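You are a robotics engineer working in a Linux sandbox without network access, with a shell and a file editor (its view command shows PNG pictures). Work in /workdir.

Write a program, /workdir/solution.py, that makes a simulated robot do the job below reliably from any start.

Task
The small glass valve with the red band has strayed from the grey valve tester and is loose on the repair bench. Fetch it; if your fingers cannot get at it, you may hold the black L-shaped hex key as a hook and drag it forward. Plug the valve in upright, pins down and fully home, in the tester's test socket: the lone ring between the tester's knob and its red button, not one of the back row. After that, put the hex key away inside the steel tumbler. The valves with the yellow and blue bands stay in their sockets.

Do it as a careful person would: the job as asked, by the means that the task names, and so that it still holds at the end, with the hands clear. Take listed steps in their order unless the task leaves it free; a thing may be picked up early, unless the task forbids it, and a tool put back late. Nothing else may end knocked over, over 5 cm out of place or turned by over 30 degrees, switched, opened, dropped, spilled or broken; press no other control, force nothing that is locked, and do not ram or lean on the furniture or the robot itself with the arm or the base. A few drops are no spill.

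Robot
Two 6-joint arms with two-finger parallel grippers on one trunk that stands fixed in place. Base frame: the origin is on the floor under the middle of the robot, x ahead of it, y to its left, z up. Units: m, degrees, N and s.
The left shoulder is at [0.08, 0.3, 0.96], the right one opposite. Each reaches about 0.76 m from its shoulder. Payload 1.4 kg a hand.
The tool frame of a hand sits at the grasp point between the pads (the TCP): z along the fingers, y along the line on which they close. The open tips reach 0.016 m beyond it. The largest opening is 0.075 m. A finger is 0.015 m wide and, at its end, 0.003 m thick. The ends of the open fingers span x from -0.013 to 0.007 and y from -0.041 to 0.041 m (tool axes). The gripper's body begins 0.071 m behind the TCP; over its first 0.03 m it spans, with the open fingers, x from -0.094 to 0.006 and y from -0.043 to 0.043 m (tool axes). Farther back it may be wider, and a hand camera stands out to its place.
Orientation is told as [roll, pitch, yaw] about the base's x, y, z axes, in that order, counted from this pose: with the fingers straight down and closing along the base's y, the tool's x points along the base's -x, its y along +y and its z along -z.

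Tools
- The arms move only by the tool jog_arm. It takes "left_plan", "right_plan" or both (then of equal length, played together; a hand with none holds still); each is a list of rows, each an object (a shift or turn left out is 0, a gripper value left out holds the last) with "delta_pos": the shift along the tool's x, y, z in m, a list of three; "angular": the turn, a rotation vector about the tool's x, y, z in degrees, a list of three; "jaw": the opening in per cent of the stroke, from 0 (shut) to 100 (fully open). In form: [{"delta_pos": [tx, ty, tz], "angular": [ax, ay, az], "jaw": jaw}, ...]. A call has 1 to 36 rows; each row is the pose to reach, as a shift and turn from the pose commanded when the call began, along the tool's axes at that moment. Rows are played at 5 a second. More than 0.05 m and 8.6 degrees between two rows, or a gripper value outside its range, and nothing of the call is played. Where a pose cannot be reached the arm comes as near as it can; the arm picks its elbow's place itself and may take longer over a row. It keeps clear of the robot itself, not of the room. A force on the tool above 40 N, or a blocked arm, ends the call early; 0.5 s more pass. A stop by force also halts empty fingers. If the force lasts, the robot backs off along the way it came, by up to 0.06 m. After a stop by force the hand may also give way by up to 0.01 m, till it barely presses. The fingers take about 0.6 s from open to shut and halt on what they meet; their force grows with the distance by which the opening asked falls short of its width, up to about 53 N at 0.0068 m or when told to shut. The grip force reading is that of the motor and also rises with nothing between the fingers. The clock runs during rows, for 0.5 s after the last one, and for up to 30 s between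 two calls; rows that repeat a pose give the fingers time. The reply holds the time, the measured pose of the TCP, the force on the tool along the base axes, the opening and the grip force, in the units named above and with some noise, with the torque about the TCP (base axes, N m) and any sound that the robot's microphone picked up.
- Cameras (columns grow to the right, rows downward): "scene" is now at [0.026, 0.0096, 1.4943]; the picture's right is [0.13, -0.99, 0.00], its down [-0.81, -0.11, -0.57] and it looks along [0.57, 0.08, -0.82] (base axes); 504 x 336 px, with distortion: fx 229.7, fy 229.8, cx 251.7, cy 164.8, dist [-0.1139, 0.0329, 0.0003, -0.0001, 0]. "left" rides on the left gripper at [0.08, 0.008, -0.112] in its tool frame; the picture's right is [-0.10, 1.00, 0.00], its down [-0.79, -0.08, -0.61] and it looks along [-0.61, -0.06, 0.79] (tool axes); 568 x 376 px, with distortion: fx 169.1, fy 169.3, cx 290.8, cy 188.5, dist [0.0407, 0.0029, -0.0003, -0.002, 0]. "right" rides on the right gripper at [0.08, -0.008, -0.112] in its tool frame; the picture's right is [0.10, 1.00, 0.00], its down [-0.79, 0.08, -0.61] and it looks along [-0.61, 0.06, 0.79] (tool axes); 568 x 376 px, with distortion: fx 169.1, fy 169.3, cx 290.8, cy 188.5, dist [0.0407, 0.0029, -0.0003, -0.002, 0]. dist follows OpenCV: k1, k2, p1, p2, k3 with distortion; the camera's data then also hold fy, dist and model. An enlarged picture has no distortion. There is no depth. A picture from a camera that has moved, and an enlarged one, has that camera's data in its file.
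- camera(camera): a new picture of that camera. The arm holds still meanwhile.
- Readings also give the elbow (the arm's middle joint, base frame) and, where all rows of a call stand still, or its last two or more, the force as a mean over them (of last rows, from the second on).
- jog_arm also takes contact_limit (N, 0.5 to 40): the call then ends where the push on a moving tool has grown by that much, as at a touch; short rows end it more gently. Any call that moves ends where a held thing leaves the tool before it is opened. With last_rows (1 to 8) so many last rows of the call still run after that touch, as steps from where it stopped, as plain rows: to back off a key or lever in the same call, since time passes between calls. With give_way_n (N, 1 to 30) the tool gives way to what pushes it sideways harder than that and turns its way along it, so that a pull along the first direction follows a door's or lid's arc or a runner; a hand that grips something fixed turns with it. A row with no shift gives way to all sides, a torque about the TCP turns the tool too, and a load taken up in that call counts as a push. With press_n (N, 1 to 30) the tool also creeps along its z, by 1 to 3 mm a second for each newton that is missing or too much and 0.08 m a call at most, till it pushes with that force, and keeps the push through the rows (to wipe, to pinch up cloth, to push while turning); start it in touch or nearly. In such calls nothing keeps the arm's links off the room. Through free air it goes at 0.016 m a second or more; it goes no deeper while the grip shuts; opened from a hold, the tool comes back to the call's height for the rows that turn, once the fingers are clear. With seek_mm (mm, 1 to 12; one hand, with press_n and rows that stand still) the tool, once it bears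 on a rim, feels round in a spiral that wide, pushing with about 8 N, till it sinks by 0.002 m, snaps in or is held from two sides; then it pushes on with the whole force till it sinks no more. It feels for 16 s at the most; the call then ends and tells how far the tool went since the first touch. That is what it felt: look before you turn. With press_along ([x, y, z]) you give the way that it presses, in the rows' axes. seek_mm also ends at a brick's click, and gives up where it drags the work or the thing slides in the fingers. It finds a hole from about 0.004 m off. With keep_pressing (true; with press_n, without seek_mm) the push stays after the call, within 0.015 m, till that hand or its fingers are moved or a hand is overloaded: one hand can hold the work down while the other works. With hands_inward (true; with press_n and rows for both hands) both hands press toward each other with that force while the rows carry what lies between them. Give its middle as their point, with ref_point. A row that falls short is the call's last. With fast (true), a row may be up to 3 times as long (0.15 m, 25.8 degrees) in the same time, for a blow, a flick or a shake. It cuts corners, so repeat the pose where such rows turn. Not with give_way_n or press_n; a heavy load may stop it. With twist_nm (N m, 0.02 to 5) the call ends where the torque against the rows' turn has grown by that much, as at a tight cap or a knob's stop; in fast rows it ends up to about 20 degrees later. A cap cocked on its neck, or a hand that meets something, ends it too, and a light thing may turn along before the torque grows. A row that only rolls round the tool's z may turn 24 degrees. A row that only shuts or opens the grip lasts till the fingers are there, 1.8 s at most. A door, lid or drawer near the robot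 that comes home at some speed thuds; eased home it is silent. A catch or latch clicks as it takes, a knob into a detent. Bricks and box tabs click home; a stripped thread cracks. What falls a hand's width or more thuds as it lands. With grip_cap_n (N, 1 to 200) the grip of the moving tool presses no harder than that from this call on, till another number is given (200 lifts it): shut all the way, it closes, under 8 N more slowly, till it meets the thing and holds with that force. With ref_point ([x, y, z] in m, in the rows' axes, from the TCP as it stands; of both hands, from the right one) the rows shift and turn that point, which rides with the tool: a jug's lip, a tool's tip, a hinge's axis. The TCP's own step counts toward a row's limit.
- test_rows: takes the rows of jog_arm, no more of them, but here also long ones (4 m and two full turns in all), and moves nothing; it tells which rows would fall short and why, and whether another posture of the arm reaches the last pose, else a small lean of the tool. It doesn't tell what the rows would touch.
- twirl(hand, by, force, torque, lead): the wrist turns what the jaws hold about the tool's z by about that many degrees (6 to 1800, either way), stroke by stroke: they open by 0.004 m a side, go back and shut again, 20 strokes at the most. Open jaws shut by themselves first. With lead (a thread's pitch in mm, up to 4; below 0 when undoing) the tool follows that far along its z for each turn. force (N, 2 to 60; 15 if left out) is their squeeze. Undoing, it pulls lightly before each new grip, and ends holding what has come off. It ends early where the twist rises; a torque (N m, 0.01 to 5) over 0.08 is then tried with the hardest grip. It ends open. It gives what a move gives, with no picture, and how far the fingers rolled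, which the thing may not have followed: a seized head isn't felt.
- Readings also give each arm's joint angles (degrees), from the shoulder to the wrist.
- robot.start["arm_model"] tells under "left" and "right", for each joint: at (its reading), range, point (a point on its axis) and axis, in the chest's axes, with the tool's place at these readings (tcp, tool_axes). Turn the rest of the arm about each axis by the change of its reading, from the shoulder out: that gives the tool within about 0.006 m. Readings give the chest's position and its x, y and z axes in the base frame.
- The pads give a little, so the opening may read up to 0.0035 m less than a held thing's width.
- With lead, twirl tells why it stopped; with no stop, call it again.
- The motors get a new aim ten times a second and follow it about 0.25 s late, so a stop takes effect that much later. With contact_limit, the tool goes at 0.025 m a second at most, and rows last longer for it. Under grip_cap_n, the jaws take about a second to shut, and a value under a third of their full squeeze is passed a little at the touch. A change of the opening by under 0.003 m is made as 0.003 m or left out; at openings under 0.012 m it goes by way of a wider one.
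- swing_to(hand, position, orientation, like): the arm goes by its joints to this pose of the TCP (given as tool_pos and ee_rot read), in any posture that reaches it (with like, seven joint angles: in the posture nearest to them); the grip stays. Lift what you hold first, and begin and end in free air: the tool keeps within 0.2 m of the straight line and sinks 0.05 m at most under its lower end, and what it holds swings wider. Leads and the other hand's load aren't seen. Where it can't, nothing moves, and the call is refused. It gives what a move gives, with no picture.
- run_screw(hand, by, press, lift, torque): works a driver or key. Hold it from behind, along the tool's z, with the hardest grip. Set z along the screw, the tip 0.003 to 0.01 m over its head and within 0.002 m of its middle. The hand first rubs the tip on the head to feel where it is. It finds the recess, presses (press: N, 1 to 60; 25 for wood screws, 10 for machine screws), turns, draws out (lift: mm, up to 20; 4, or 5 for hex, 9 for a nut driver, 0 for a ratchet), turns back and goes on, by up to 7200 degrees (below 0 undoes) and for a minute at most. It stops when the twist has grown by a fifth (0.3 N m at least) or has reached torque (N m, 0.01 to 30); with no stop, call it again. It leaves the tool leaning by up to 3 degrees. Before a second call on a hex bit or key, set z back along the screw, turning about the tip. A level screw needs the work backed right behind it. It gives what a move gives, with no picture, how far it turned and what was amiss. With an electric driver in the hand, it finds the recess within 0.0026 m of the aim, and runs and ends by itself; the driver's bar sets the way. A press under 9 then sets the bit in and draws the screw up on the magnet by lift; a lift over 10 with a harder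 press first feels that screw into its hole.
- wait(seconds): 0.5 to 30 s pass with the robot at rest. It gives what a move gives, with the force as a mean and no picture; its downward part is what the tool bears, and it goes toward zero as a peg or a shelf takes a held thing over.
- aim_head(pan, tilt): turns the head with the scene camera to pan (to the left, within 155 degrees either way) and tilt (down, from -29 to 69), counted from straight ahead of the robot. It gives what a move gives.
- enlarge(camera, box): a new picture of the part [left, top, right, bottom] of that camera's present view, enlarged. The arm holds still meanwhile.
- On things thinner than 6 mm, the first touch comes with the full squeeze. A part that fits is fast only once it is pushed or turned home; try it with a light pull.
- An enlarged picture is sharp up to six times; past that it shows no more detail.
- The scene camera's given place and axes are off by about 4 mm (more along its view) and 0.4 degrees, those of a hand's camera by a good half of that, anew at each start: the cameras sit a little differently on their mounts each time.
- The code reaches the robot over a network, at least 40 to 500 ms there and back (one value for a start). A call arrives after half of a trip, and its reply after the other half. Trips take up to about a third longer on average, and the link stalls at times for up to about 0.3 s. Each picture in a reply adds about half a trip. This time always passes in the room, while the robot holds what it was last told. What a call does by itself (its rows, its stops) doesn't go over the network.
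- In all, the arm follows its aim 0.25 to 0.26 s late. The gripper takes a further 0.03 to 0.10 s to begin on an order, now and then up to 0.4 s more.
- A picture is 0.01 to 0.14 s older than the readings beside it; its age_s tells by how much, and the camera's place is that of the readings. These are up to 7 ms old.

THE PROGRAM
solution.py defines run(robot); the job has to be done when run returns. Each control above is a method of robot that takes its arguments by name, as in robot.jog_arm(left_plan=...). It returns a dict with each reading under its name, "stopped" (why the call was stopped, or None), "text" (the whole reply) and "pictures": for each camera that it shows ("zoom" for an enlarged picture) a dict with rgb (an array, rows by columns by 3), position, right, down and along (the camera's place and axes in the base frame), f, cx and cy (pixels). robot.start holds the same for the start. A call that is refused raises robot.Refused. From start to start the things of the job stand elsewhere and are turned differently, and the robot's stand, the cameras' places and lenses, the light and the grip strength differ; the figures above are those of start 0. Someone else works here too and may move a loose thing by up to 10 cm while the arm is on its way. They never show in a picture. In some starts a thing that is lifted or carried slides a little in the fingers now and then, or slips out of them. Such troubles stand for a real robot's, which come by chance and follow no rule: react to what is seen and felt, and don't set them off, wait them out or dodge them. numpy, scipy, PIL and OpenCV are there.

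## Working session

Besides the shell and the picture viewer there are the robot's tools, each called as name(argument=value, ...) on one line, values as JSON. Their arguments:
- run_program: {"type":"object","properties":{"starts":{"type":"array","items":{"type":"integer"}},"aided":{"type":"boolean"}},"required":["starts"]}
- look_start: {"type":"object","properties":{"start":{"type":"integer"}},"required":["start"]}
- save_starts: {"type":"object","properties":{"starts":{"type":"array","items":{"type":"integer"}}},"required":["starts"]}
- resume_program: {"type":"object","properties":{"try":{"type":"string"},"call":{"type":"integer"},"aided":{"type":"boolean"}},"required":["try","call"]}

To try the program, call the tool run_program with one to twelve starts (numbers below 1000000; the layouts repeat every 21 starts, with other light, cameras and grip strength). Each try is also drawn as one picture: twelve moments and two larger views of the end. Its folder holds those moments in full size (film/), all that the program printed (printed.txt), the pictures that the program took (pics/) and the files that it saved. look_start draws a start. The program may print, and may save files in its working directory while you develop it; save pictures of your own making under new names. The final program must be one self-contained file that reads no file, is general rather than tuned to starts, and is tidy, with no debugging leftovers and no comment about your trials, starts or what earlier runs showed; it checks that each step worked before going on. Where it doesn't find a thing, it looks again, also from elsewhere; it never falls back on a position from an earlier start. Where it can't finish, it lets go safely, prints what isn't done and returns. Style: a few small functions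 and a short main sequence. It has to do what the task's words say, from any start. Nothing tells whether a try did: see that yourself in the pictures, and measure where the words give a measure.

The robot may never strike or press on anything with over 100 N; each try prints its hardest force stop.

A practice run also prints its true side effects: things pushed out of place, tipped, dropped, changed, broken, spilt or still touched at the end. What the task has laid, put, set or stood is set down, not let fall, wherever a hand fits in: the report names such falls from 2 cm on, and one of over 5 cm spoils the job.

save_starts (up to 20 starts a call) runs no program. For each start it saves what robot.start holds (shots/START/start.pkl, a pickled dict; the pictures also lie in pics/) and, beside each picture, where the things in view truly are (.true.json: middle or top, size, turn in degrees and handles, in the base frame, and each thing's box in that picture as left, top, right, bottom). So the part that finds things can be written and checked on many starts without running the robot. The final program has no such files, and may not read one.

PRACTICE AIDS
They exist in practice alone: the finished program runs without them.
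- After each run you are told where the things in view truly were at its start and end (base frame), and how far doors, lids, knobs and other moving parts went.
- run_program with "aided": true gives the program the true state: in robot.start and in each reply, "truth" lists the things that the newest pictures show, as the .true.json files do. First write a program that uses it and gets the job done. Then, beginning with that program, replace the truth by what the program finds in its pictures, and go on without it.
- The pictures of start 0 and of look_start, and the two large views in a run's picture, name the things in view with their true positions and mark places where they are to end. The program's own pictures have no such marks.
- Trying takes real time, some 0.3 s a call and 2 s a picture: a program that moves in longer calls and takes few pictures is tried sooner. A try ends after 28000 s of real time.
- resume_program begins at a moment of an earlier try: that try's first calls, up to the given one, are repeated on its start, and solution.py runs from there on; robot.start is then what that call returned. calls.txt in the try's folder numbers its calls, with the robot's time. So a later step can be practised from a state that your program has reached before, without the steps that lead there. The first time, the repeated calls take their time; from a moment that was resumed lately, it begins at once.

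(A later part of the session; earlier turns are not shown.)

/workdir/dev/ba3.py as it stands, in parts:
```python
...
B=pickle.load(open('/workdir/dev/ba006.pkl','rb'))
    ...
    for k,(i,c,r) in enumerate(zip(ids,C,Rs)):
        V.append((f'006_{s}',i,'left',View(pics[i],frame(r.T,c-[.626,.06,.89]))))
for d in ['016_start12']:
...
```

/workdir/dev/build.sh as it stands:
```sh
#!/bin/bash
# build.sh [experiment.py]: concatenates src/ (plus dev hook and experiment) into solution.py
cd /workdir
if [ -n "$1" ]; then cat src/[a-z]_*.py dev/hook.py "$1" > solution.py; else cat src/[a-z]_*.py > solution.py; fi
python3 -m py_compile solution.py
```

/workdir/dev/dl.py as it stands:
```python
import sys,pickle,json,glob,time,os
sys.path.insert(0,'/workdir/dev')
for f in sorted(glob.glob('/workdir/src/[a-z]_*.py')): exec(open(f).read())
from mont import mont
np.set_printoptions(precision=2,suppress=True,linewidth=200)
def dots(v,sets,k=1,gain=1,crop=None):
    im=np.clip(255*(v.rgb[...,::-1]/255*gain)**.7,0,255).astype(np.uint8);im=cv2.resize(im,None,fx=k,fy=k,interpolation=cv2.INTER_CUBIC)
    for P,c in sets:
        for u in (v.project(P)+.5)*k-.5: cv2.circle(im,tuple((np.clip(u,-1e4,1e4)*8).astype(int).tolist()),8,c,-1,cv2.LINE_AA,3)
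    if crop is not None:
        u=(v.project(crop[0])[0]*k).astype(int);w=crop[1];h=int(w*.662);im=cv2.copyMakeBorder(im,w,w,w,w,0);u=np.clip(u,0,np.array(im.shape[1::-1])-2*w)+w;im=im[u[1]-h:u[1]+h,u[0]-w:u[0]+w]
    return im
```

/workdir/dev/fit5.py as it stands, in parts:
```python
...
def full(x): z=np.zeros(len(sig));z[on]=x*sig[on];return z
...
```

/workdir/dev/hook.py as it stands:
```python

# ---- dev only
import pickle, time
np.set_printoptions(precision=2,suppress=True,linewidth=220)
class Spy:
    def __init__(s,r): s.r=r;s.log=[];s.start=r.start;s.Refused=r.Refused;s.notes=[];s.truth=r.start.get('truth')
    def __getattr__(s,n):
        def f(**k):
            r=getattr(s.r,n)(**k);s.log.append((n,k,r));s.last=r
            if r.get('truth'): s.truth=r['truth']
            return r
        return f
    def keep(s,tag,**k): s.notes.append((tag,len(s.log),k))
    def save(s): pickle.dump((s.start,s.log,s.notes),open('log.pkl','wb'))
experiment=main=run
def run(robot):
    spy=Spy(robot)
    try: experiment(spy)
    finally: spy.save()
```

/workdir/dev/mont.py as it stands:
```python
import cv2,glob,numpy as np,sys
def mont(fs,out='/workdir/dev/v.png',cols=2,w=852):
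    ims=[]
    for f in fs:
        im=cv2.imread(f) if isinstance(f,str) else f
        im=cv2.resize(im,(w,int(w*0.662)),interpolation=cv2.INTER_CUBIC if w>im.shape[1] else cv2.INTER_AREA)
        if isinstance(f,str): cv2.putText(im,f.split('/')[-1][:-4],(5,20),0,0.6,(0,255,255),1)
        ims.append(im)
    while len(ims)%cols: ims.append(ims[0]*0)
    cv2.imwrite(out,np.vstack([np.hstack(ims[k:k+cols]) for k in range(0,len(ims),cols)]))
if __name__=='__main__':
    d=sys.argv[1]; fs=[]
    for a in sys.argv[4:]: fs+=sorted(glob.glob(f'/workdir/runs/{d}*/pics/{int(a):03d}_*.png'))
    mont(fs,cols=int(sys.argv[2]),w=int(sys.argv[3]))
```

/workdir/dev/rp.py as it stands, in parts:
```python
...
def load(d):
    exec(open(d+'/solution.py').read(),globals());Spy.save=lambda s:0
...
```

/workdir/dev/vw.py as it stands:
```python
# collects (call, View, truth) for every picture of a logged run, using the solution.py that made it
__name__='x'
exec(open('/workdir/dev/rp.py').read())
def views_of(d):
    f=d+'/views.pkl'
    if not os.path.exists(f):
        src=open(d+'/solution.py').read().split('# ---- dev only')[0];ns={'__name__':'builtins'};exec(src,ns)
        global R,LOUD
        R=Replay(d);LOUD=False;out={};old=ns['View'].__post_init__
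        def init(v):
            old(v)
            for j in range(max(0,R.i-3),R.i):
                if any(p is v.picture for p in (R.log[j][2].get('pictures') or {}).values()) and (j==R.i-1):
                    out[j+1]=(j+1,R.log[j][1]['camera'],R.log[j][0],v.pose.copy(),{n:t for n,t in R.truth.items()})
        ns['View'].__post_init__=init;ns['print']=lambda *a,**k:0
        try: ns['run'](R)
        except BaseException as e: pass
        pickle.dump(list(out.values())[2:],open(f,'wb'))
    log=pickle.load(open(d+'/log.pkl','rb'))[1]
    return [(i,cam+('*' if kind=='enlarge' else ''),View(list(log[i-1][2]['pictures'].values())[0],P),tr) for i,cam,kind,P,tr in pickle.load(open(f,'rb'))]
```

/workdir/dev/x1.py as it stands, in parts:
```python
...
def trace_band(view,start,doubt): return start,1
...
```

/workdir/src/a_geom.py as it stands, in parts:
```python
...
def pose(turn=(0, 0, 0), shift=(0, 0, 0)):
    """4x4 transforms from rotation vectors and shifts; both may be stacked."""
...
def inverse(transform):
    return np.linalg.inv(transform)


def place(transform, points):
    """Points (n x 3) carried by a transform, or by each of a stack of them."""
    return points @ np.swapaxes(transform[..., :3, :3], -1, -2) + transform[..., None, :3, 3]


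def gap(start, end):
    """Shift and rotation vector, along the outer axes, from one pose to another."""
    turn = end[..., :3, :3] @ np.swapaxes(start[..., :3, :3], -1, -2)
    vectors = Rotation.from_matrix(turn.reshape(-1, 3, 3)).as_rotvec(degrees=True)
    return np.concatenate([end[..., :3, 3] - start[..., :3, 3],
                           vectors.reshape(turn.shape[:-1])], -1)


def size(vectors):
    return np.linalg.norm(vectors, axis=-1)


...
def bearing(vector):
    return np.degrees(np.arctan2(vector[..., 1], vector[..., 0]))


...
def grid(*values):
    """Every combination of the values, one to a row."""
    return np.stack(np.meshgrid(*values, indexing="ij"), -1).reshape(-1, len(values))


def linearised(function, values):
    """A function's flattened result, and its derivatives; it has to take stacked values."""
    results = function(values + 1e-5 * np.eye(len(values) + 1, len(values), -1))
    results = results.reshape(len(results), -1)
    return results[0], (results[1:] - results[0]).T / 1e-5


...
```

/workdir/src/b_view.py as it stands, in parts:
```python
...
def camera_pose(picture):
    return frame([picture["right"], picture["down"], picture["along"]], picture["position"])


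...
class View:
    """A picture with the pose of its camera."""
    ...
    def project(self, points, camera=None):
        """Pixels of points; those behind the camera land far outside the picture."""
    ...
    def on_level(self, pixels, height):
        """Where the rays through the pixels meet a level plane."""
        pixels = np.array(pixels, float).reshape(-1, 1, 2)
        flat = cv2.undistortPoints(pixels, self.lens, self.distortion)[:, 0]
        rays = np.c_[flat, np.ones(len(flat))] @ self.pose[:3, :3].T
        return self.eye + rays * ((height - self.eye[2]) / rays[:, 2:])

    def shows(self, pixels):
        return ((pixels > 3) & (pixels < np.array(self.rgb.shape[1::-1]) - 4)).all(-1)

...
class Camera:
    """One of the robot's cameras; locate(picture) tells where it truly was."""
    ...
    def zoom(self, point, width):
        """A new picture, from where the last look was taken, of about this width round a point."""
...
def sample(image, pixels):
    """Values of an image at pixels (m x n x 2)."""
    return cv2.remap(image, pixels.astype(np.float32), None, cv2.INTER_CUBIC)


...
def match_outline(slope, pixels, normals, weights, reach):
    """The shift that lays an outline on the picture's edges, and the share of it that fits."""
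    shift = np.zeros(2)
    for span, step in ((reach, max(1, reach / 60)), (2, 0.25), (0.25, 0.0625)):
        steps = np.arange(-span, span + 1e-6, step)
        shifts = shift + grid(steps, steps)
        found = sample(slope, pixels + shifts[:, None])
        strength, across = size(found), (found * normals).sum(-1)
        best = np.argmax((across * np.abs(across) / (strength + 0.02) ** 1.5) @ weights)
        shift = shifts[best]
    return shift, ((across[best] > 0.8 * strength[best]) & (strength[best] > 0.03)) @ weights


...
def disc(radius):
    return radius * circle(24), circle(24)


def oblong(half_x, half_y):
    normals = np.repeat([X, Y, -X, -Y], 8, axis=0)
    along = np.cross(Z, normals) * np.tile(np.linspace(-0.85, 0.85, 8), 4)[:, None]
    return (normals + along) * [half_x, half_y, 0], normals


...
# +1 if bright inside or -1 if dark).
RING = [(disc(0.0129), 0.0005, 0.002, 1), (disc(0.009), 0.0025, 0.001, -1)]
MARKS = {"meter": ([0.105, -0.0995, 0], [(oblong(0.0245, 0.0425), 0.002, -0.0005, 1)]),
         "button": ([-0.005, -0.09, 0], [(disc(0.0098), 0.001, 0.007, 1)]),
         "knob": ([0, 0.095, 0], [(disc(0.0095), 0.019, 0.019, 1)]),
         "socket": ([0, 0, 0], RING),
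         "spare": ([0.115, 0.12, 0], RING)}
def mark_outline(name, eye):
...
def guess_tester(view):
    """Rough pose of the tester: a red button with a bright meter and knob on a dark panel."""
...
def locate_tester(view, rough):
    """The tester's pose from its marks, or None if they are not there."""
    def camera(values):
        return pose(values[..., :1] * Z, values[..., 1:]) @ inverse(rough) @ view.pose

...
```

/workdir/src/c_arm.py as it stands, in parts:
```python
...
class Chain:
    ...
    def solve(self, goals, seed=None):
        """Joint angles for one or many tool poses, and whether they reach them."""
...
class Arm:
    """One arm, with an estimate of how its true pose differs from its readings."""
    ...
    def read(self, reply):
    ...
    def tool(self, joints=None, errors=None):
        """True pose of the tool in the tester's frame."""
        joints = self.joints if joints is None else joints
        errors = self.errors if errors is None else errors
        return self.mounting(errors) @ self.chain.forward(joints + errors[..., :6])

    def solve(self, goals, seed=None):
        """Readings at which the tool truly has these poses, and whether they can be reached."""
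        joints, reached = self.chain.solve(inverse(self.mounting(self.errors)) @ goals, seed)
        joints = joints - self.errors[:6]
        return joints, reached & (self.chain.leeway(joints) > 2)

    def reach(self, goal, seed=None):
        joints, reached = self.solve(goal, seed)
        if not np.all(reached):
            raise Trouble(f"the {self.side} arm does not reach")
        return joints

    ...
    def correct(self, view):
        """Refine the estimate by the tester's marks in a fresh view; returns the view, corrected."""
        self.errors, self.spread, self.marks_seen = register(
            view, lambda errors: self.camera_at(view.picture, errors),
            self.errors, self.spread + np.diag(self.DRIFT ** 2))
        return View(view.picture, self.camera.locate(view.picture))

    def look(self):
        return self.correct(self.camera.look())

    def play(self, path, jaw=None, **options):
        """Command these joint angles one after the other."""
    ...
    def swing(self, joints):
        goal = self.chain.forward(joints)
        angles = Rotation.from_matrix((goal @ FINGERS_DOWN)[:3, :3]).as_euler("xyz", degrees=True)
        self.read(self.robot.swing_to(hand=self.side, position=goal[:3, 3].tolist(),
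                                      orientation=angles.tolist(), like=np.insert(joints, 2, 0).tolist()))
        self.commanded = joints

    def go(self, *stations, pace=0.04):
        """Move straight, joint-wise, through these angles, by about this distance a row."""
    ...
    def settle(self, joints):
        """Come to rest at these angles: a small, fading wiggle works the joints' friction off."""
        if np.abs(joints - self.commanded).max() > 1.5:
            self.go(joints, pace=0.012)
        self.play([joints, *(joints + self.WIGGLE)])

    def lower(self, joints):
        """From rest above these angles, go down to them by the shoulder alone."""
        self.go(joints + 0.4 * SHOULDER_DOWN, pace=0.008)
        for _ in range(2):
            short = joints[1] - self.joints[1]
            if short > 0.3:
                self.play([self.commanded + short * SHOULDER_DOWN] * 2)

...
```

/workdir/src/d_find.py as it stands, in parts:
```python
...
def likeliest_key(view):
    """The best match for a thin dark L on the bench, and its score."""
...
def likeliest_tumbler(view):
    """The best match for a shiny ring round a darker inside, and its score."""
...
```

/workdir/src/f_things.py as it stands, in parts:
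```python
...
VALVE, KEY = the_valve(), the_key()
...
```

```bash
cd /workdir && sed -i 's/View(pics\[i\],/View(pics[k],/' dev/ba3.py && time python3 dev/ba3.py
cat > dev/ba4.py <<'EOF'
exec(open('/workdir/dev/dl.py').read())
from scipy.optimize import least_squares
from scipy.sparse import lil_matrix
O=pickle.load(open('/workdir/dev/ba3.pkl','rb'))
G=dict(mx0=80.5,mx1=129.5,my0=-142,my1=-57,mn=2,mf=-.5,br=9.8,bn=1,bf=7,kr=9.5,kn=19,kf=19,ro=12.9,ron=.5,rof=2,ri=9,rin=2.5,rif=1,bias=0,bx=0,by=0,kx=0,ky=0,sx=0,sy=0)
names=list(G);g0=np.array(list(G.values()),float)
def setmarks(g):
    g=dict(zip(names,g/1e3))
    R=[(disc(g['ro']),g['ron'],g['rof'],1),(disc(g['ri']),g['rin'],g['rif'],-1)]
    MARKS.update(meter=(np.array([(g['mx0']+g['mx1'])/2,(g['my0']+g['my1'])/2,0]),[(oblong((g['mx1']-g['mx0'])/2,(g['my1']-g['my0'])/2),g['mn'],g['mf'],1)]),
      button=(np.array([-.005+g['bx'],-.09+g['by'],0]),[(disc(g['br']),g['bn'],g['bf'],1)]),knob=(np.array([g['kx'],.095+g['ky'],0]),[(disc(g['kr']),g['kn'],g['kf'],1)]),socket=(np.zeros(3),R),spare=(np.array([.115+g['sx'],.12+g['sy'],0]),R))
VW=[View(o[3],o[4]) for o in O]
def res_view(k,x,bias):
    v=VW[k];cam=pose(x[:3],x[3:]/1e3+v.eye)@pose(shift=-v.eye)@v.pose;out=[]
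    for n,e,nn,ok in O[k][5]:
        P,t=mark_outline(n,v.eye);out.append((((v.project(P,cam)-e)*nn).sum(-1)-bias)[ok]/.3)
    d=gap(O[k][6],cam);w=[3,3,3,.15,.15,.15] if O[k][0].startswith('006') else [10,10,10,.6,.6,.6]
    return np.concatenate(out+[d*[1e3,1e3,1e3,1,1,1]/w])
X6=np.zeros((len(O),6));g=g0.copy();prior=np.array([20]*18+[1]+[.3]*6)
for it in range(6):
    H=np.diag(1/prior**2.);b=(g0-g)/prior**2;store=[];tot=[]
    R0=[];Jg=[[] for _ in O]
    setmarks(g);R0=[res_view(k,X6[k],g[18]) for k in range(len(O))]
    Jx=[np.array([(res_view(k,X6[k]+1e-3*e,g[18])-R0[k])/1e-3 for e in np.eye(6)]).T for k in range(len(O))]
    for e in np.eye(len(g)):
        setmarks(g+1e-3*e)
        for k in range(len(O)): Jg[k].append((res_view(k,X6[k],(g+1e-3*e)[18])-R0[k])/1e-3)
    for k in range(len(O)):
        r=R0[k];w=1/(1+(r/(3 if it<2 else 1.2))**2);w[-6:]=3;A=Jx[k];B=np.array(Jg[k]).T
        Ui=np.linalg.inv(A.T@(w[:,None]*A));W=A.T@(w[:,None]*B);ga=-A.T@(w*r)
        H+=B.T@(w[:,None]*B)-W.T@Ui@W;b+=-B.T@(w*r)-W.T@Ui@ga;store.append((Ui,W,ga))
    dg=np.linalg.solve(H,b);g=g+dg
    for k,(Ui,W,ga) in enumerate(store): X6[k]+=Ui@(ga-W@dg)
    print(it,np.median(np.abs(np.concatenate([r[:-6] for r in R0])))*.3,np.mean(np.abs(np.concatenate([r[:-6] for r in R0])))*.3)
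print({n:(round(a,1),round(s,1)) for n,a,s in zip(names,g,np.sqrt(np.diag(np.linalg.inv(H))))})
for cam in('left','right','scene*'):
    print(cam,np.mean(np.abs(np.concatenate([r[:-6] for r,o in zip(R0,O) if o[2]==cam])))*.3)
EOF
time python3 dev/ba4.py
```

```text
44 [0, 1, 2, 3, 4] 57 155
44 [0, 1, 2, 3, 4] 57 155
44 [0, 1, 2, 3, 4] 57 155
230
164 [('left', 5, 35), ('left', 5, 32), ('left', 4, 44), ('left', 5, 45), ('left', 4, 44), ('left', 4, 34), ('right', 4, 32), ('right', 4, 46), ('right', 4, 33), ('right', 4, 37), ('right', 4, 29), ('right', 4, 24), ('scene*', 3, 42), ('scene*', 3, 42), ('left', 4, 25), ('left', 3, 25), ('left', 3, 31), ('left', 3, 45), ('left', 4, 31), ('left', 3, 22), ('left', 4, 24), ('left', 3, 15), ('scene*', 3, 44), ('scene*', 5, 44), ('scene*', 3, 44), ('scene*', 3, 44), ('scene*', 5, 44), ('scene*', 3, 44), ('scene*', 3, 42), ('scene*', 4, 42), ('scene*', 3, 42), ('scene*', 3, 43), ('scene*', 4, 44), ('scene*', 3, 43), ('left', 4, 29), ('left', 4, 27), ('left', 4, 32), ('left', 5, 29), ('left', 5, 32), ('left', 4, 32), ('left', 5, 33), ('left', 3, 28), ('left', 3, 25), ('left', 4, 24), ('left', 3, 26), ('left', 4, 24), ('left', 3, 24), ('left', 3, 20), ('left', 3, 21), ('left', 4, 28), ('left', 3, 21), ('left', 3, 19), ('left', 4, 27), ('left', 4, 27), ('left', 4, 29), ('left', 4, 26), ('left', 4, 28), ('left', 4, 21), ('left', 3, 17), ('left', 3, 18), ('left', 3, 16), ('left', 3, 16), ('left', 5, 25), ('left', 4, 25), ('left', 5, 27), ('left', 5, 26), ('left', 5, 26), ('left', 4, 31), ('left', 4, 28), ('left', 4, 26), ('left', 4, 27), ('left', 4, 31), ('left', 4, 35), ('left', 3, 35), ('left', 4, 34), ('left', 4, 25), ('left', 4, 25), ('left', 4, 28), ('left', 5, 32), ('left', 5, 34), ('left', 4, 30), ('left', 4, 28), ('left', 5, 27), ('left',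 4, 26), ('left', 4, 28), ('left', 3, 31), ('left', 3, 26), ('left', 4, 24), ('left', 3, 24), ('left', 4, 20), ('left', 3, 22), ('left', 4, 28), ('left', 3, 22), ('left', 4, 27), ('left', 4, 27), ('left', 4, 29), ('left', 3, 30), ('left', 4, 26), ('left', 4, 28), ('left', 4, 21), ('left', 3, 17), ('left', 4, 18), ('left', 4, 16), ('left', 3, 16), ('left', 5, 26), ('left', 4, 26), ('left', 5, 26), ('left', 5, 26), ('left', 3, 21), ('left', 5, 26), ('left', 4, 31), ('left', 4, 33), ('left', 4, 35), ('left', 5, 33), ('left', 5, 30), ('left', 5, 33), ('left', 4, 29), ('left', 3, 36), ('left', 4, 29), ('left', 3, 31), ('left', 4, 27), ('left', 5, 33), ('left', 5, 30), ('left', 5, 33), ('left', 5, 32), ('left', 5, 33), ('left', 3, 27), ('left', 4, 25), ('left', 3, 24), ('left', 3, 26), ('left', 4, 24), ('left', 3, 24), ('left', 3, 20), ('left', 3, 22), ('left', 4, 28), ('left', 3, 22), ('left', 4, 27), ('left', 4, 26), ('left', 4, 29), ('left', 3, 30), ('left', 4, 27), ('left', 4, 28), ('left', 4, 21), ('left', 3, 17), ('left', 3, 18), ('left', 4, 16), ('left', 3, 16), ('left', 5, 25), ('left', 4, 25), ('left', 5, 27), ('left', 5, 25), ('left', 5, 26), ('left', 5, 31), ('left', 5, 28), ('left', 5, 27), ('left', 4, 28), ('left', 4, 31), ('left', 4, 35), ('left', 4, 37), ('left', 4, 31), ('scene*', 5, 43), ('scene*', 5, 44), ('scene*', 5, 44), ('scene*', 5, 42)]
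0 0.4499999999730757 0.4860897023035503
1 0.16077326916553317 0.22033359289082918
2 0.15053802731694316 0.2106092382823591
3 0.14630733367620907 0.21055960807965893
4 0.1449846671736208 0.21131112709805117
5 0.14456060045808006 0.21199750073387658
{'mx0': (np.float64(79.2), np.float64(0.1)), 'mx1': (np.float64(132.0), np.float64(0.1)), 'my0': (np.float64(-142.3), np.float64(0.1)), 'my1': (np.float64(-57.5), np.float64(0.1)), 'mn': (np.float64(2.5), np.float64(0.2)), 'mf': (np.float64(-2.2), np.float64(0.2)), 'br': (np.float64(8.8), np.float64(0.0)), 'bn': (np.float64(3.3), np.float64(0.2)), 'bf': (np.float64(4.3), np.float64(0.2)), 'kr': (np.float64(8.8), np.float64(0.0)), 'kn': (np.float64(18.3), np.float64(0.2)), 'kf': (np.float64(19.2), np.float64(0.2)), 'ro': (np.float64(11.7), np.float64(0.0)), 'ron': (np.float64(1.0), np.float64(0.2)), 'rof': (np.float64(1.6), np.float64(0.2)), 'ri': (np.float64(9.4), np.float64(0.0)), 'rin': (np.float64(1.7), np.float64(0.2)), 'rif': (np.float64(1.1), np.float64(0.2)), 'bias': (np.float64(0.6), np.float64(0.0)), 'bx': (np.float64(0.1), np.float64(0.1)), 'by': (np.float64(0.1), np.float64(0.1)), 'kx': (np.float64(0.4), np.float64(0.0)), 'ky': (np.float64(-0.1), np.float64(0.1)), 'sx': (np.float64(0.4), np.float64(0.1)), 'sy': (np.float64(-0.1), np.float64(0.1))}
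left 0.20109024519388394
right 0.1827188784791435
scene* 0.29452421633989867
real	0m7.224s
user	0m8.027s
sys	0m1.263s

real	0m11.403s
user	0m11.451s
sys	0m0.156s
```

```bash
cd /workdir && cat >> dev/ba4.py <<'EOF'
setmarks(g);ims=[]
ks=[k for k,o in enumerate(O) if len(o[5])==5]
for k in [ks[0],ks[2],ks[3],ks[8],ks[20],ks[-2]]:
    v=VW[k];x=X6[k];v=View(v.picture,pose(x[:3],x[3:]/1e3+v.eye)@pose(shift=-v.eye)@v.pose)
    xs=np.arange(.19,-.08,-.0005);ys=np.arange(.19,-.27,-.0005)
    P=grid(xs,ys,[0]);im=sample(v.rgb,v.project(P).reshape(len(xs),len(ys),2))
    im=np.clip(255*(np.maximum(im[...,::-1],0)/255)**.6,0,255).astype(np.uint8)
    for xx in(-.06,0,.08,.115,.13,.16): im[int(round((.19-xx)/.0005)),::4]=(0,255,0)
    for yy in(.16,.12,0,-.0575,-.1425,-.24): im[::4,int(round((.19-yy)/.0005))]=(0,255,0)
    print(O[k][:3],v.eye*1e3);ims.append(np.ascontiguousarray(im))
mont(ims,cols=2,w=920)
EOF
python3 dev/ba4.py | tail -6
```

```text
('015_start1', 8, 'left') [-242.38  114.84  224.15]
('015_start1', 14, 'left') [-145.33  151.34  248.09]
('016_start3', 9, 'scene*') [-584.34   -5.97  624.83]
('006_0', 40, 'left') [-141.45  165.15  119.89]
('006_21', 52, 'left') [-127.18  230.45  169.75]
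('016_start12', 11, 'scene*') [-589.88  -77.36  623.14]
```

View /workdir/dev/v.png

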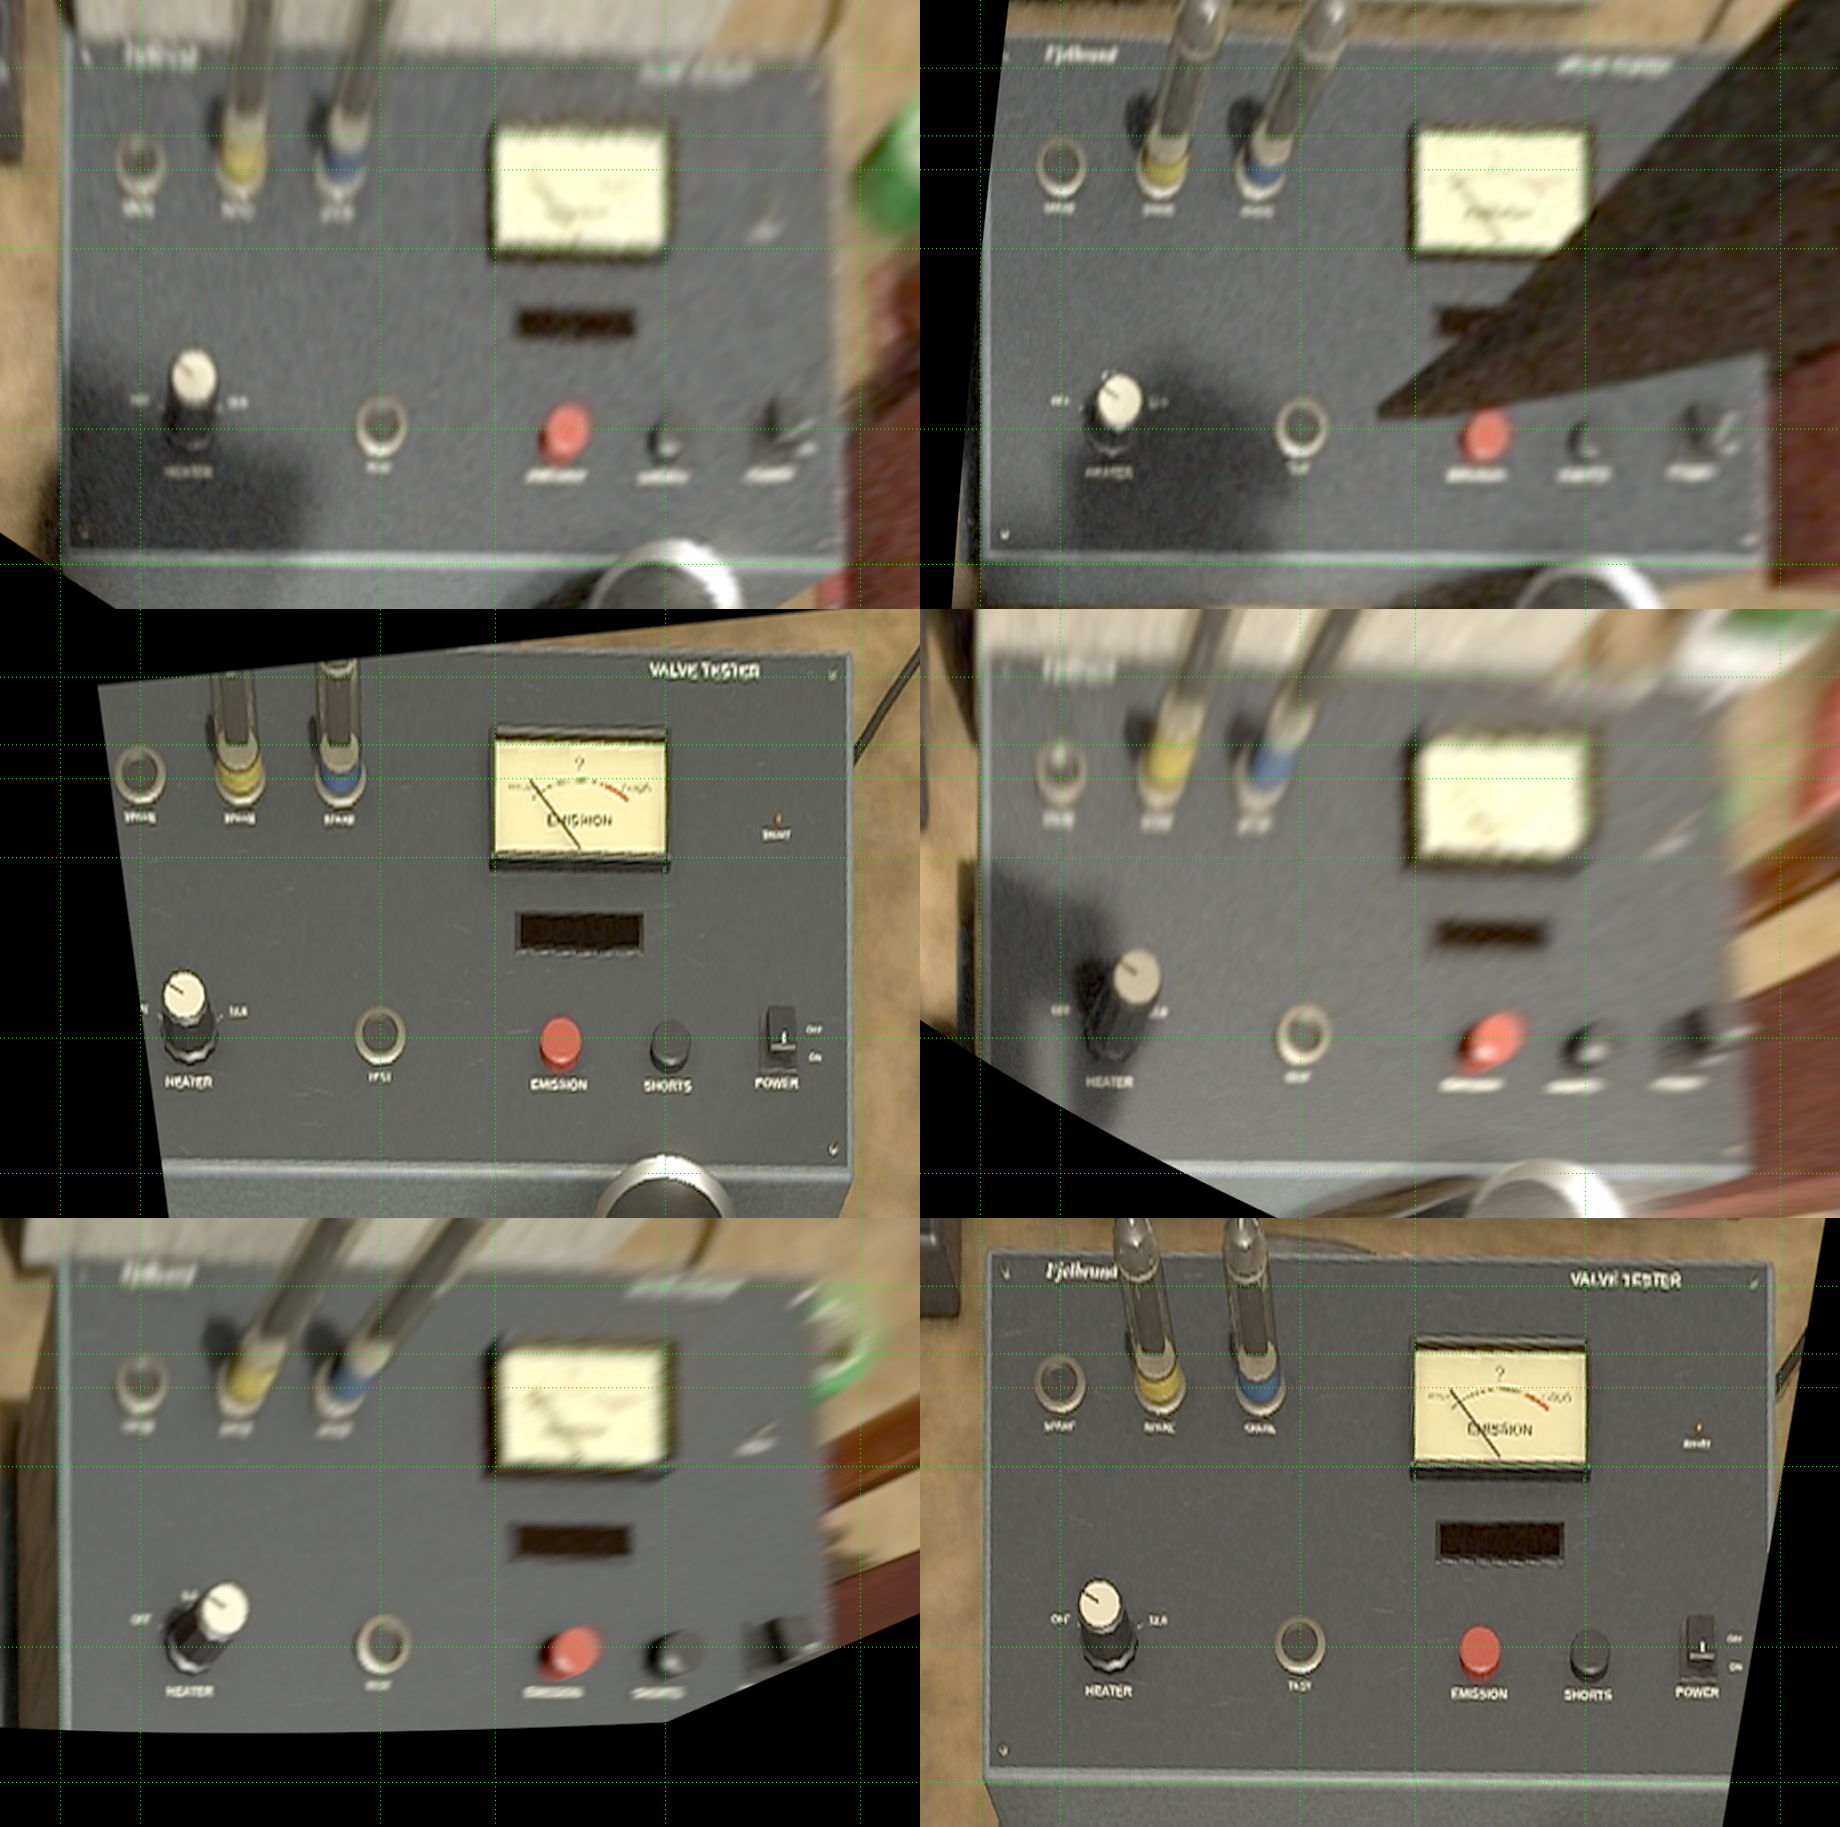

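```bash
cd /workdir && sed -i "s/w=\[3,3,3,.15,.15,.15\] if O\[k\]\[0\].startswith('006') else \[10,10,10,.6,.6,.6\]/w=[10,10,10,.5,.5,.5] if O[k][2]=='scene*' else [50,50,50,8,8,8]/; s/mx0=80.5,mx1=129.5,my0=-142,my1=-57,mn=2,mf=-.5/mx0=77.5,mx1=132.5,my0=-142.5,my1=-57.5,mn=6,mf=2/; s/range(6):\$/range(10):/" dev/ba4.py && python3 dev/ba4.py | sed 's/np.float64//g' | tail -12
```

```text
8 0.132721179866643 0.19969957895779758
9 0.13271753175536338 0.19970984736902478
{'mx0': ((79.2), (0.2)), 'mx1': ((131.2), (0.3)), 'my0': ((-141.6), (0.2)), 'my1': ((-57.2), (0.1)), 'mn': ((5.7), (1.4)), 'mf': ((2.1), (1.4)), 'br': ((8.7), (0.0)), 'bn': ((5.4), (1.4)), 'bf': ((6.7), (1.4)), 'kr': ((8.7), (0.0)), 'kn': ((18.2), (1.4)), 'kf': ((19.4), (1.4)), 'ro': ((11.7), (0.0)), 'ron': ((2.1), (1.4)), 'rof': ((3.1), (1.4)), 'ri': ((9.3), (0.0)), 'rin': ((2.9), (1.4)), 'rif': ((2.5), (1.4)), 'bias': ((0.6), (0.0)), 'bx': ((0.1), (0.1)), 'by': ((0.4), (0.1)), 'kx': ((0.3), (0.1)), 'ky': ((-0.2), (0.1)), 'sx': ((0.1), (0.2)), 'sy': ((-0.3), (0.2))}
left 0.1880430672080846
right 0.1719648456748498
scene* 0.2869134178670607
('015_start1', 8, 'left') [-244.5   116.64  220.89]
('015_start1', 14, 'left') [-147.98  153.55  245.54]
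('016_start3', 9, 'scene*') [-589.26   -1.12  618.36]
('006_0', 40, 'left') [-142.59  166.03  117.49]
('006_21', 52, 'left') [-129.2   231.65  166.47]
('016_start12', 11, 'scene*') [-594.66  -72.5   616.78]
```

```bash
cd /workdir && python3 - <<'EOF'
s=open('src/b_view.py').read()
a=s.index("RING = [");b=s.index('         "socket"')
s=s[:a]+'''RING = [(disc(0.0117), 0.002, 0.003, 1), (disc(0.0093), 0.003, 0.0025, -1)]
MARKS = {"meter": ([0.105, -0.0995, 0], [(oblong(0.026, 0.0423), 0.0057, 0.002, 1)]),
         "button": ([-0.005, -0.09, 0], [(disc(0.0087), 0.0054, 0.0067, 1)]),
         "knob": ([0, 0.095, 0], [(disc(0.0087), 0.0183, 0.0194, 1)]),
'''+s[b:]
s=s.replace('''    shift = np.zeros(2)
    for span''','''    shift, pixels = np.zeros(2), pixels - 0.6 * normals       # blur makes bright things look larger
    for span''')
open('src/b_view.py','w').write(s)
EOF
cat > dev/vw.py <<'EOF'
# walk(run): every picture of a logged run as (call, cam, View, truth dict, arm), with the current src
exec(open('/workdir/dev/dl.py').read())
class _R: pass
def truth_frame(start,log):
    al=[t for r in [start]+[l[2] for l in log] for t in r.get('truth') or []]
    g=lambda n:next((np.array(t['centre']) for t in al if t['name']==n),None)
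    so,kn=g('valve tester test socket'),g('heater voltage knob')
    if so is None or kn is None:
        v0=next(t for t in al if t['name']=='banded valve' and t['centre'][2]<.86);return pose(v0['yaw']*Z,v0['centre'])@pose(shift=[-.074,-.26,.037])
    return pose(np.round((bearing(kn-so)-90)/5)*5*Z,[so[0],so[1],.89])
def eat(S,r,truth,i):
    for t in r.get('truth') or []:
        c=place(inverse(S),np.array([t['centre']]))[0]
        n={'banded valve':'valve','hex key':'key','steel tumbler':'tumbler'}.get(t['name'])
        if n is None or(n=='valve' and abs(c[0]-.115)<.002 and abs(c[2]-.028)<.002 and min(abs(c[1]-.07),abs(c[1]-.02))<.002):continue
        truth[n]=(c,dict(t,yaw=t['yaw']-bearing(S[:3,0])),i)
def walk(d):
    d=glob.glob(f'/workdir/runs/*{d}')[0] if '/' not in d else d
    start,log,_=pickle.load(open(d+'/log.pkl','rb'));r=_R();r.start=start
    arms={s:Arm(r,s) for s in('left','right')};S=truth_frame(start,log);truth={};eat(S,start,truth,0);base=None
    for i,(n,k,rep) in enumerate(log):
        eat(S,rep,truth,i+1)
        if n not in('camera','enlarge'):
            for a in arms.values(): a.read(rep)
            continue
        cam=k['camera'];p=rep['pictures'][cam if n=='camera' else 'zoom'];tag=cam+('*' if n=='enlarge' else '')
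        if cam=='scene':
            if base is None:
                if n=='camera': rough=guess_tester(View(p,camera_pose(p)));continue
                T=locate_tester(View(p,camera_pose(p)),rough)
                if T is None: continue
                base=inverse(T)
                for a in arms.values(): a.base=base
            yield i+1,tag,View(p,base@camera_pose(p)),dict(truth),None
        else:
            a=arms[cam];v=View(p,a.camera.locate(p))
            yield i+1,tag,(a.correct(v) if n=='camera' or size(v.on_level([252,168],0)[0])<.08 else v),dict(truth),a
mm=lambda v:(np.asarray(v)*1e3).round(1)
EOF
cat > dev/t11.py <<'EOF'
exec(open('/workdir/dev/vw.py').read())
for d in ['015_start1','016_start3','016_start8','016_start11','016_start14','016_start12','016_start4']:
    print(d);n=0
    for i,tag,v,tr,a in walk(d):
        if a is None:
            if n==0: print('  eye',mm(v.eye))
            n+=1
            if '*' in tag and 'tumbler' in tr and n<6:
                r,s=likeliest_tumbler(v)
                if s>.5: print('  tum',mm(r[:2,3]-tr['tumbler'][0][:2]))
            continue
        c=tr['valve'][0]
        if '*' in tag and c[2]<-.03 and v.shows(v.project(c))[0]:
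            at,sh=trace_band(v,pose(shift=c-.033*Z),[.5,.5,.01,.004,.004,.001])
            print('  ',i,tag,'valve err',mm(at[:3,3]+.033*Z-c),round(sh,2),a.errors[:9].round(1),mm(a.errors[9:12]))
        if '*' in tag and tr['key'][0][2]<-.06 and v.shows(v.project(tr['key'][0]))[0]:
            k,s=likeliest_key(v)
            if s>.85: print('  ',i,tag,'key err',mm(place(k,np.array([[0,.0155,.045]]))[0]-tr['key'][0]),a.errors[:9].round(1),mm(a.errors[9:12]))
EOF
python3 dev/t11.py
```

```text
015_start1
  eye [-594.8  -63.8  600.9]
  tum [0.7 0.3]
  tum [1.  0.3]
  tum [0.4 0. ]
   78 right* valve err [-4.7 -4.2  4. ] 0.91 [-0.1 -1.   1.2  1.4  0.7 -0.3 -0.9 -0.6 -0. ] [5.7 5.4 0.6]
   83 left* valve err [-0.9 -0.6  3.8] 0.81 [ 0.4  0.3  0.3  3.4  1.2  0.8  0.5 -0.6 -0.3] [11.7  1.9  1.3]
   115 left* key err [-3.4  0.3  0.5] [ 0.1  1.5  0.2  3.3  1.1  0.8  0.4 -1.6 -0.4] [ 9.5 -0.1  1.8]
016_start3
  eye [-586.3    4.5  625.1]
  tum [1.4 0.5]
  tum [2.3 0.2]
  tum [ 2.  -0.2]
   28 left* valve err [0. 0. 0.] 0 [-0.1 -0.2  0.1  3.   0.   2.8  0.7 -0.  -0.1] [ 6.9 -4.9 -8.9]
   68 left* key err [2.7 1.9 0.5] [-0.2  0.5 -0.3  3.  -0.2  3.   0.7 -0.5 -0.2] [  7.9  -4.4 -10.5]
   91 left* key err [-0.4  3.9  0.5] [-0.2  0.5 -0.3  3.  -0.2  3.   0.7 -0.5 -0.2] [  7.9  -4.4 -10.5]
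   116 left* key err [-2.1  2.2  0.5] [-0.3  0.6 -0.3  2.8 -0.2  2.8  0.7 -0.4 -0.2] [ 6.7 -4.9 -9.8]
   139 left* key err [-2.1  2.4  0.5] [-0.3  0.6 -0.3  2.8 -0.2  2.8  0.7 -0.4 -0.2] [ 6.7 -4.9 -9.8]
016_start8
  eye [-585.6 -115.   622.8]
  tum [1.  0.3]
  tum [0.3 0.7]
   28 left* valve err [-1.2  3.1 -0.7] 0 [-0.6 -0.8 -0.  -4.   1.  -1.9 -0.1  0.4  0. ] [-22.9  -5.3   0.2]
   103 left* key err [-1.6 -0.7  0.5] [-0.3  0.3  0.4 -5.3  1.2 -0.8  0.2  0.2 -0.3] [-23.7   1.8   4.5]
   127 left* key err [-0.9 -1.9  0.5] [-0.3  0.6  0.2 -5.4  1.3 -1.   0.1  0.  -0.5] [-24.4   1.    5.1]
016_start11
  eye [-607.1  121.8  601.3]
  tum [0.3 0.2]
  tum [ 1.  -0.2]
  tum [0.7 0.2]
   28 left* valve err [-4.4 -0.6  0. ] 0 [-0.   0.9 -0.5  3.5 -0.7  3.1  0.7 -0.2  0. ] [14.8  7.3  7.9]
   158 left* key err [-2.3  0.   0.5] [-0.1  0.5 -0.5  3.6 -0.8  3.2  0.9 -0.2 -0. ] [16.2  7.   6.2]
   181 left* key err [-1.3  0.7  0.5] [-0.1  0.6 -0.5  3.6 -0.9  3.2  0.9 -0.2 -0. ] [16.   6.7  6. ]
   208 left* key err [-0.5  1.1  0.5] [ 0.   0.7 -0.6  3.6 -0.9  3.2  0.9 -0.2 -0. ] [16.1  7.3  6.6]
   231 left* key err [3.  0.4 0.5] [-0.1  0.7 -0.7  3.7 -0.9  3.1  0.9 -0.2  0. ] [15.9  6.2  6.8]
016_start14
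  eye [-603.2  -27.8  612. ]
  tum [1.2 0.3]
  tum [1.2 0. ]
   28 left* valve err [-0.4  2.3  1.3] 0.66 [ 0.3 -1.   1.1  0.5  2.2 -2.6  0.4  0.2 -0.1] [ 4.3 -5.6  1. ]
016_start12
  eye [-604.8  -47.1  604.4]
016_start4
  eye [-630.1  -26.4  636.4]
  tum [1.5 0.5]
  tum [1.4 0.2]
```

```bash
cd /workdir
cat > dev/res.py <<'EOF'
# state_at(run,call,name): pickles start + calibrated arms for a resumed experiment
exec(open('/workdir/dev/vw.py').read())
if __name__=='__main__':
    d=glob.glob(f'/workdir/runs/*{sys.argv[1]}')[0];call=int(sys.argv[2]);start,log,_=pickle.load(open(d+'/log.pkl','rb'));A={};base=None
    for i,tag,v,tr,a in walk(d):
        if i>call: break
        if a: A[a.side]=dict(errors=a.errors.copy(),spread=a.spread.copy(),base=a.base,calibrated=True);base=a.base
    pickle.dump((start,A,base,truth_frame(start,log)),open(f'/workdir/dev/{sys.argv[3]}.pkl','wb'));print(list(A),log[call-1][0])
EOF
cat > dev/r0.py <<'EOF'
mm=lambda v:(np.asarray(v)*1e3).round(1)
def resume(robot,name):
    global S,SPY
    now=robot.start;robot.start,A,base,S=pickle.load(open(f'/workdir/dev/{name}.pkl','rb'));SPY=robot
    arms={s:Arm(robot,s) for s in('left','right')}
    for s,a in arms.items():
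        a.base=base;a.__dict__.update(A.get(s,{}));a.read(now);a.commanded=a.joints
    return arms,Camera(robot,'scene',lambda p:base@camera_pose(p))
def true(name='banded valve'):
    for t in SPY.truth or []:
        c=place(inverse(S),np.array([t['centre']]))[0]
        if t['name']==name and not(abs(c[0]-.115)<.002 and abs(c[2]-.028)<.002): return c,t['tilt'],t['yaw']
    return np.full(3,np.nan),None,None
K=np.array([80,80,80,10,10,10.])
def load(arm,joints):
    return -np.degrees(np.degrees(linearised(lambda q:arm.tool(q)[...,2,3],joints)[1][0])/K)
EOF
cat dev/r0.py > dev/y1.py; cat >> dev/y1.py <<'EOF'
def experiment(robot):
    arms,scene=resume(robot,'s14');arm=arms['left'];arm.swing(arm.joints);arm.thing=VALVE
    arm.look();c,tilt,_=true();arm.hold=inverse(pose(shift=c-.033*Z))@arm.tool();print('start',mm(c),tilt)
    def show(tag):
        v=arm.tool()@inverse(arm.hold);c,t,_=true();r=robot.last
        print(tag,'foot',mm(v[:3,3]),'tilt',np.degrees(v[:2,2]).round(1),'true',mm(c-.033*Z),t,'F',r['left_ft_force'],r['stopped'],r.get('heard') or '')
    def at(x,y,z): return arm.reach(pose(shift=[x,y,z])@arm.hold,arm.joints)
    for x,y in((0,0),(.002,0),(-.002,0),(0,.002),(.0035,0)):
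        arm.settle(at(x,y,.012));arm.look();show(f'== {x} {y} hover');arm.camera.zoom(.02*Z,.15);scene.look();scene.zoom(.02*Z,.1)
        c,tilt,_=true()
        q=at(x,y,.003);arm.lower(q);show('low');u=load(arm,q);base=arm.commanded;print(u);f0=0;arm.sounds=''
        for f in(3,6,9,12,15,18,22,26,30):
            try: arm.play([*(base+np.outer(np.linspace(f0,f,4)[1:],u)),base+f*u])
            except Trouble as e: print(e);break
            show(f'f{f}');f0=f
            if f==3: arm.look();arm.camera.zoom(.02*Z,.15)
            if 'snap' in arm.sounds: break
        arm.swing(arm.joints);show('eased');arm.look();arm.camera.zoom(.02*Z,.15)
        q=arm.commanded
        if 'snap' in arm.sounds:
            for f in(6,10,14,18,22,26):
                arm.play([q-(f-2)*u,q-f*u]);show(f'pull{f}')
                if 'pop' in arm.sounds: break
        arm.go(at(0,0,.02))
EOF
python3 dev/res.py 016_start14 43 s14 && dev/build.sh dev/y1.py; sed -n 38,48p runs/016_start14/calls.txt | cut -c1-200
```

```text
['left'] jog_arm
38 83.9 s jog_arm
39 84.4 s camera
40 85.0 s enlarge
41 85.6 s camera
42 86.2 s enlarge
43 87.6 s jog_arm
44 91.9 s jog_arm
45 110.6 s jog_arm
46 111.8 s swing_to
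47 113.4 s jog_arm
48 114.9 s jog_arm
```

resume_program(try="016_start14", call=43, aided=true)

```text
start 14: the program crashed; ended at 96 s after 5 calls; force stops 0; side effects: valve red is still touched; picture: runs/017_start14/film.png
truly, at the start (base frame, m): banded valve middle [0.7, 0.32, 0.853], turned 0.0 degrees; valve tester test socket middle [0.626, 0.06, 0.892], turned -90.0 degrees; hex key middle [0.559, 0.404, 0.822], turned 84.0 degrees; steel tumbler middle [0.53, -0.083, 0.864], turned -124.0 degrees; heater voltage knob middle [0.626, 0.155, 0.899], turned to 0.0 degrees (shut 0.0, open 120.0); valve tester power switch middle [0.626, -0.14, 0.896], turned to -7.0 degrees (shut -7.0, open 7.0); shorts test button middle [0.621, -0.085, 0.894], slid to -0.0 (shut 0.0, open 0.003); pickup bobbin middle [0.716, -0.34, 0.895], turned to 0.0 degrees (shut 0.0, open 360.0); crimping lever middle [0.599, -0.55, 1.007], turned to -50.0 degrees (shut -50.0, open 3.0); emission test button middle [0.621, -0.03, 0.894], slid to -0.0 (shut 0.0, open 0.003); small parts drawer middle [0.636, 0.5, 0.716], slid to 0.0 (shut 0.0, open 0.3); banded valve middle [0.741, 0.13, 0.918], turned -90.0 degrees; waxing sponge middle [0.536, -0.67, 0.836]; banded valve middle [0.741, 0.08, 0.918], turned -90.0 degrees; string drawer middle [0.636, 0.0, 0.716], slid to 0.0 (shut 0.0, open 0.3); soldering iron middle [0.781, 0.53, 0.863], turned -90.0 degrees
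truly, at the end (base frame, m): banded valve middle [0.625, 0.06, 0.932], turned -25.0 degrees; valve tester test socket middle [0.626, 0.06, 0.892], turned -90.0 degrees; steel tumbler middle [0.53, -0.083, 0.864], turned -124.0 degrees; emission test button middle [0.621, -0.03, 0.894], slid to -0.0 (shut 0.0, open 0.003); heater voltage knob middle [0.626, 0.155, 0.899], turned to 0.0 degrees (shut 0.0, open 120.0); banded valve middle [0.741, 0.08, 0.918], turned -90.0 degrees; banded valve middle [0.741, 0.13, 0.918], turned -90.0 degrees; shorts test button middle [0.621, -0.085, 0.894], slid to -0.0 (shut 0.0, open 0.003); valve tester power switch middle [0.626, -0.14, 0.896], turned to -7.0 degrees (shut -7.0, open 7.0); string drawer middle [0.636, 0.0, 0.716], slid to 0.0 (shut 0.0, open 0.3); supply voltage knob middle [0.897, 0.11, 0.944], turned to 0.0 degrees (shut 0.0, open 210.0); crimping lever middle [0.599, -0.55, 1.007], turned to -50.0 degrees (shut -50.0, open 3.0); supply power switch middle [0.9, 0.185, 0.952], turned to -7.0 degrees (shut -7.0, open 7.0); pickup winder crank middle [0.548, -0.37, 0.895], turned to 0.0 degrees (shut 0.0, open 360.0); dummy load switch middle [0.9, -0.135, 0.952], turned to -7.0 degrees (shut -7.0, open 7.0); turns counter reset button middle [0.608, -0.34, 0.944], slid to -0.0 (shut 0.0, open 0.003)
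truly, parts that move: heater voltage knob turns from 0 (shut) to 120 (open) degrees: 0 at the start, 0 to 0 on the way, 0 at the end; valve tester power switch turns from -7 (shut) to 7 (open) degrees: -7 at the start, -7 to -7 on the way, -7 at the end; shorts test button slides from 0 (shut) to 3 (open) mm: -0 at the start, -0 to -0 on the way, -0 at the end; pickup bobbin turns from 0 (shut) to 360 (open) degrees: 0 at the start, 0 to 0 on the way, 0 at the end; crimping lever turns from -50 (shut) to 3 (open) degrees: -50 at the start, -50 to -50 on the way, -50 at the end; emission test button slides from 0 (shut) to 3 (open) mm: -0 at the start, -0 to -0 on the way, -0 at the end; small parts drawer slides from 0 (shut) to 300 (open) mm: 0 at the start, 0 to 0 on the way, 0 at the end; string drawer slides from 0 (shut) to 300 (open) mm: 0 at the start, 0 to 0 on the way, 0 at the end
start [-2. -1. 42.] 1
Traceback (most recent call last):
  File "solution.py", line 1157, in run
    try: experiment(spy)
         ~~~~~~~~~~^^^^^
  File "solution.py", line 1183, in experiment
    arm.settle(at(x,y,.012));arm.look();show(f'== {x} {y} hover');arm.camera.zoom(.02*Z,.15);scene.look();scene.zoom(.02*Z,.1)
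                                        ~~~~^^^^^^^^^^^^^^^^^^^^^
  File "solution.py", line 1180, in show
    print(tag,'foot',mm(v[:3,3]),'tilt',np.degrees(v[:2,2]).round(1),'true',mm(c-.033*Z),t,'F',r['left_ft_force'],r['stopped'],r.get('heard') or '')
                                                                                               ~^^^^^^^^^^^^^^^^^
KeyError: 'left_ft_force'
```

```bash
cd /workdir && sed -i "s/r\['left_ft_force'\]/r.get('left_ft_force')/" dev/y1.py && dev/build.sh dev/y1.py
```

```text
(no output)
```

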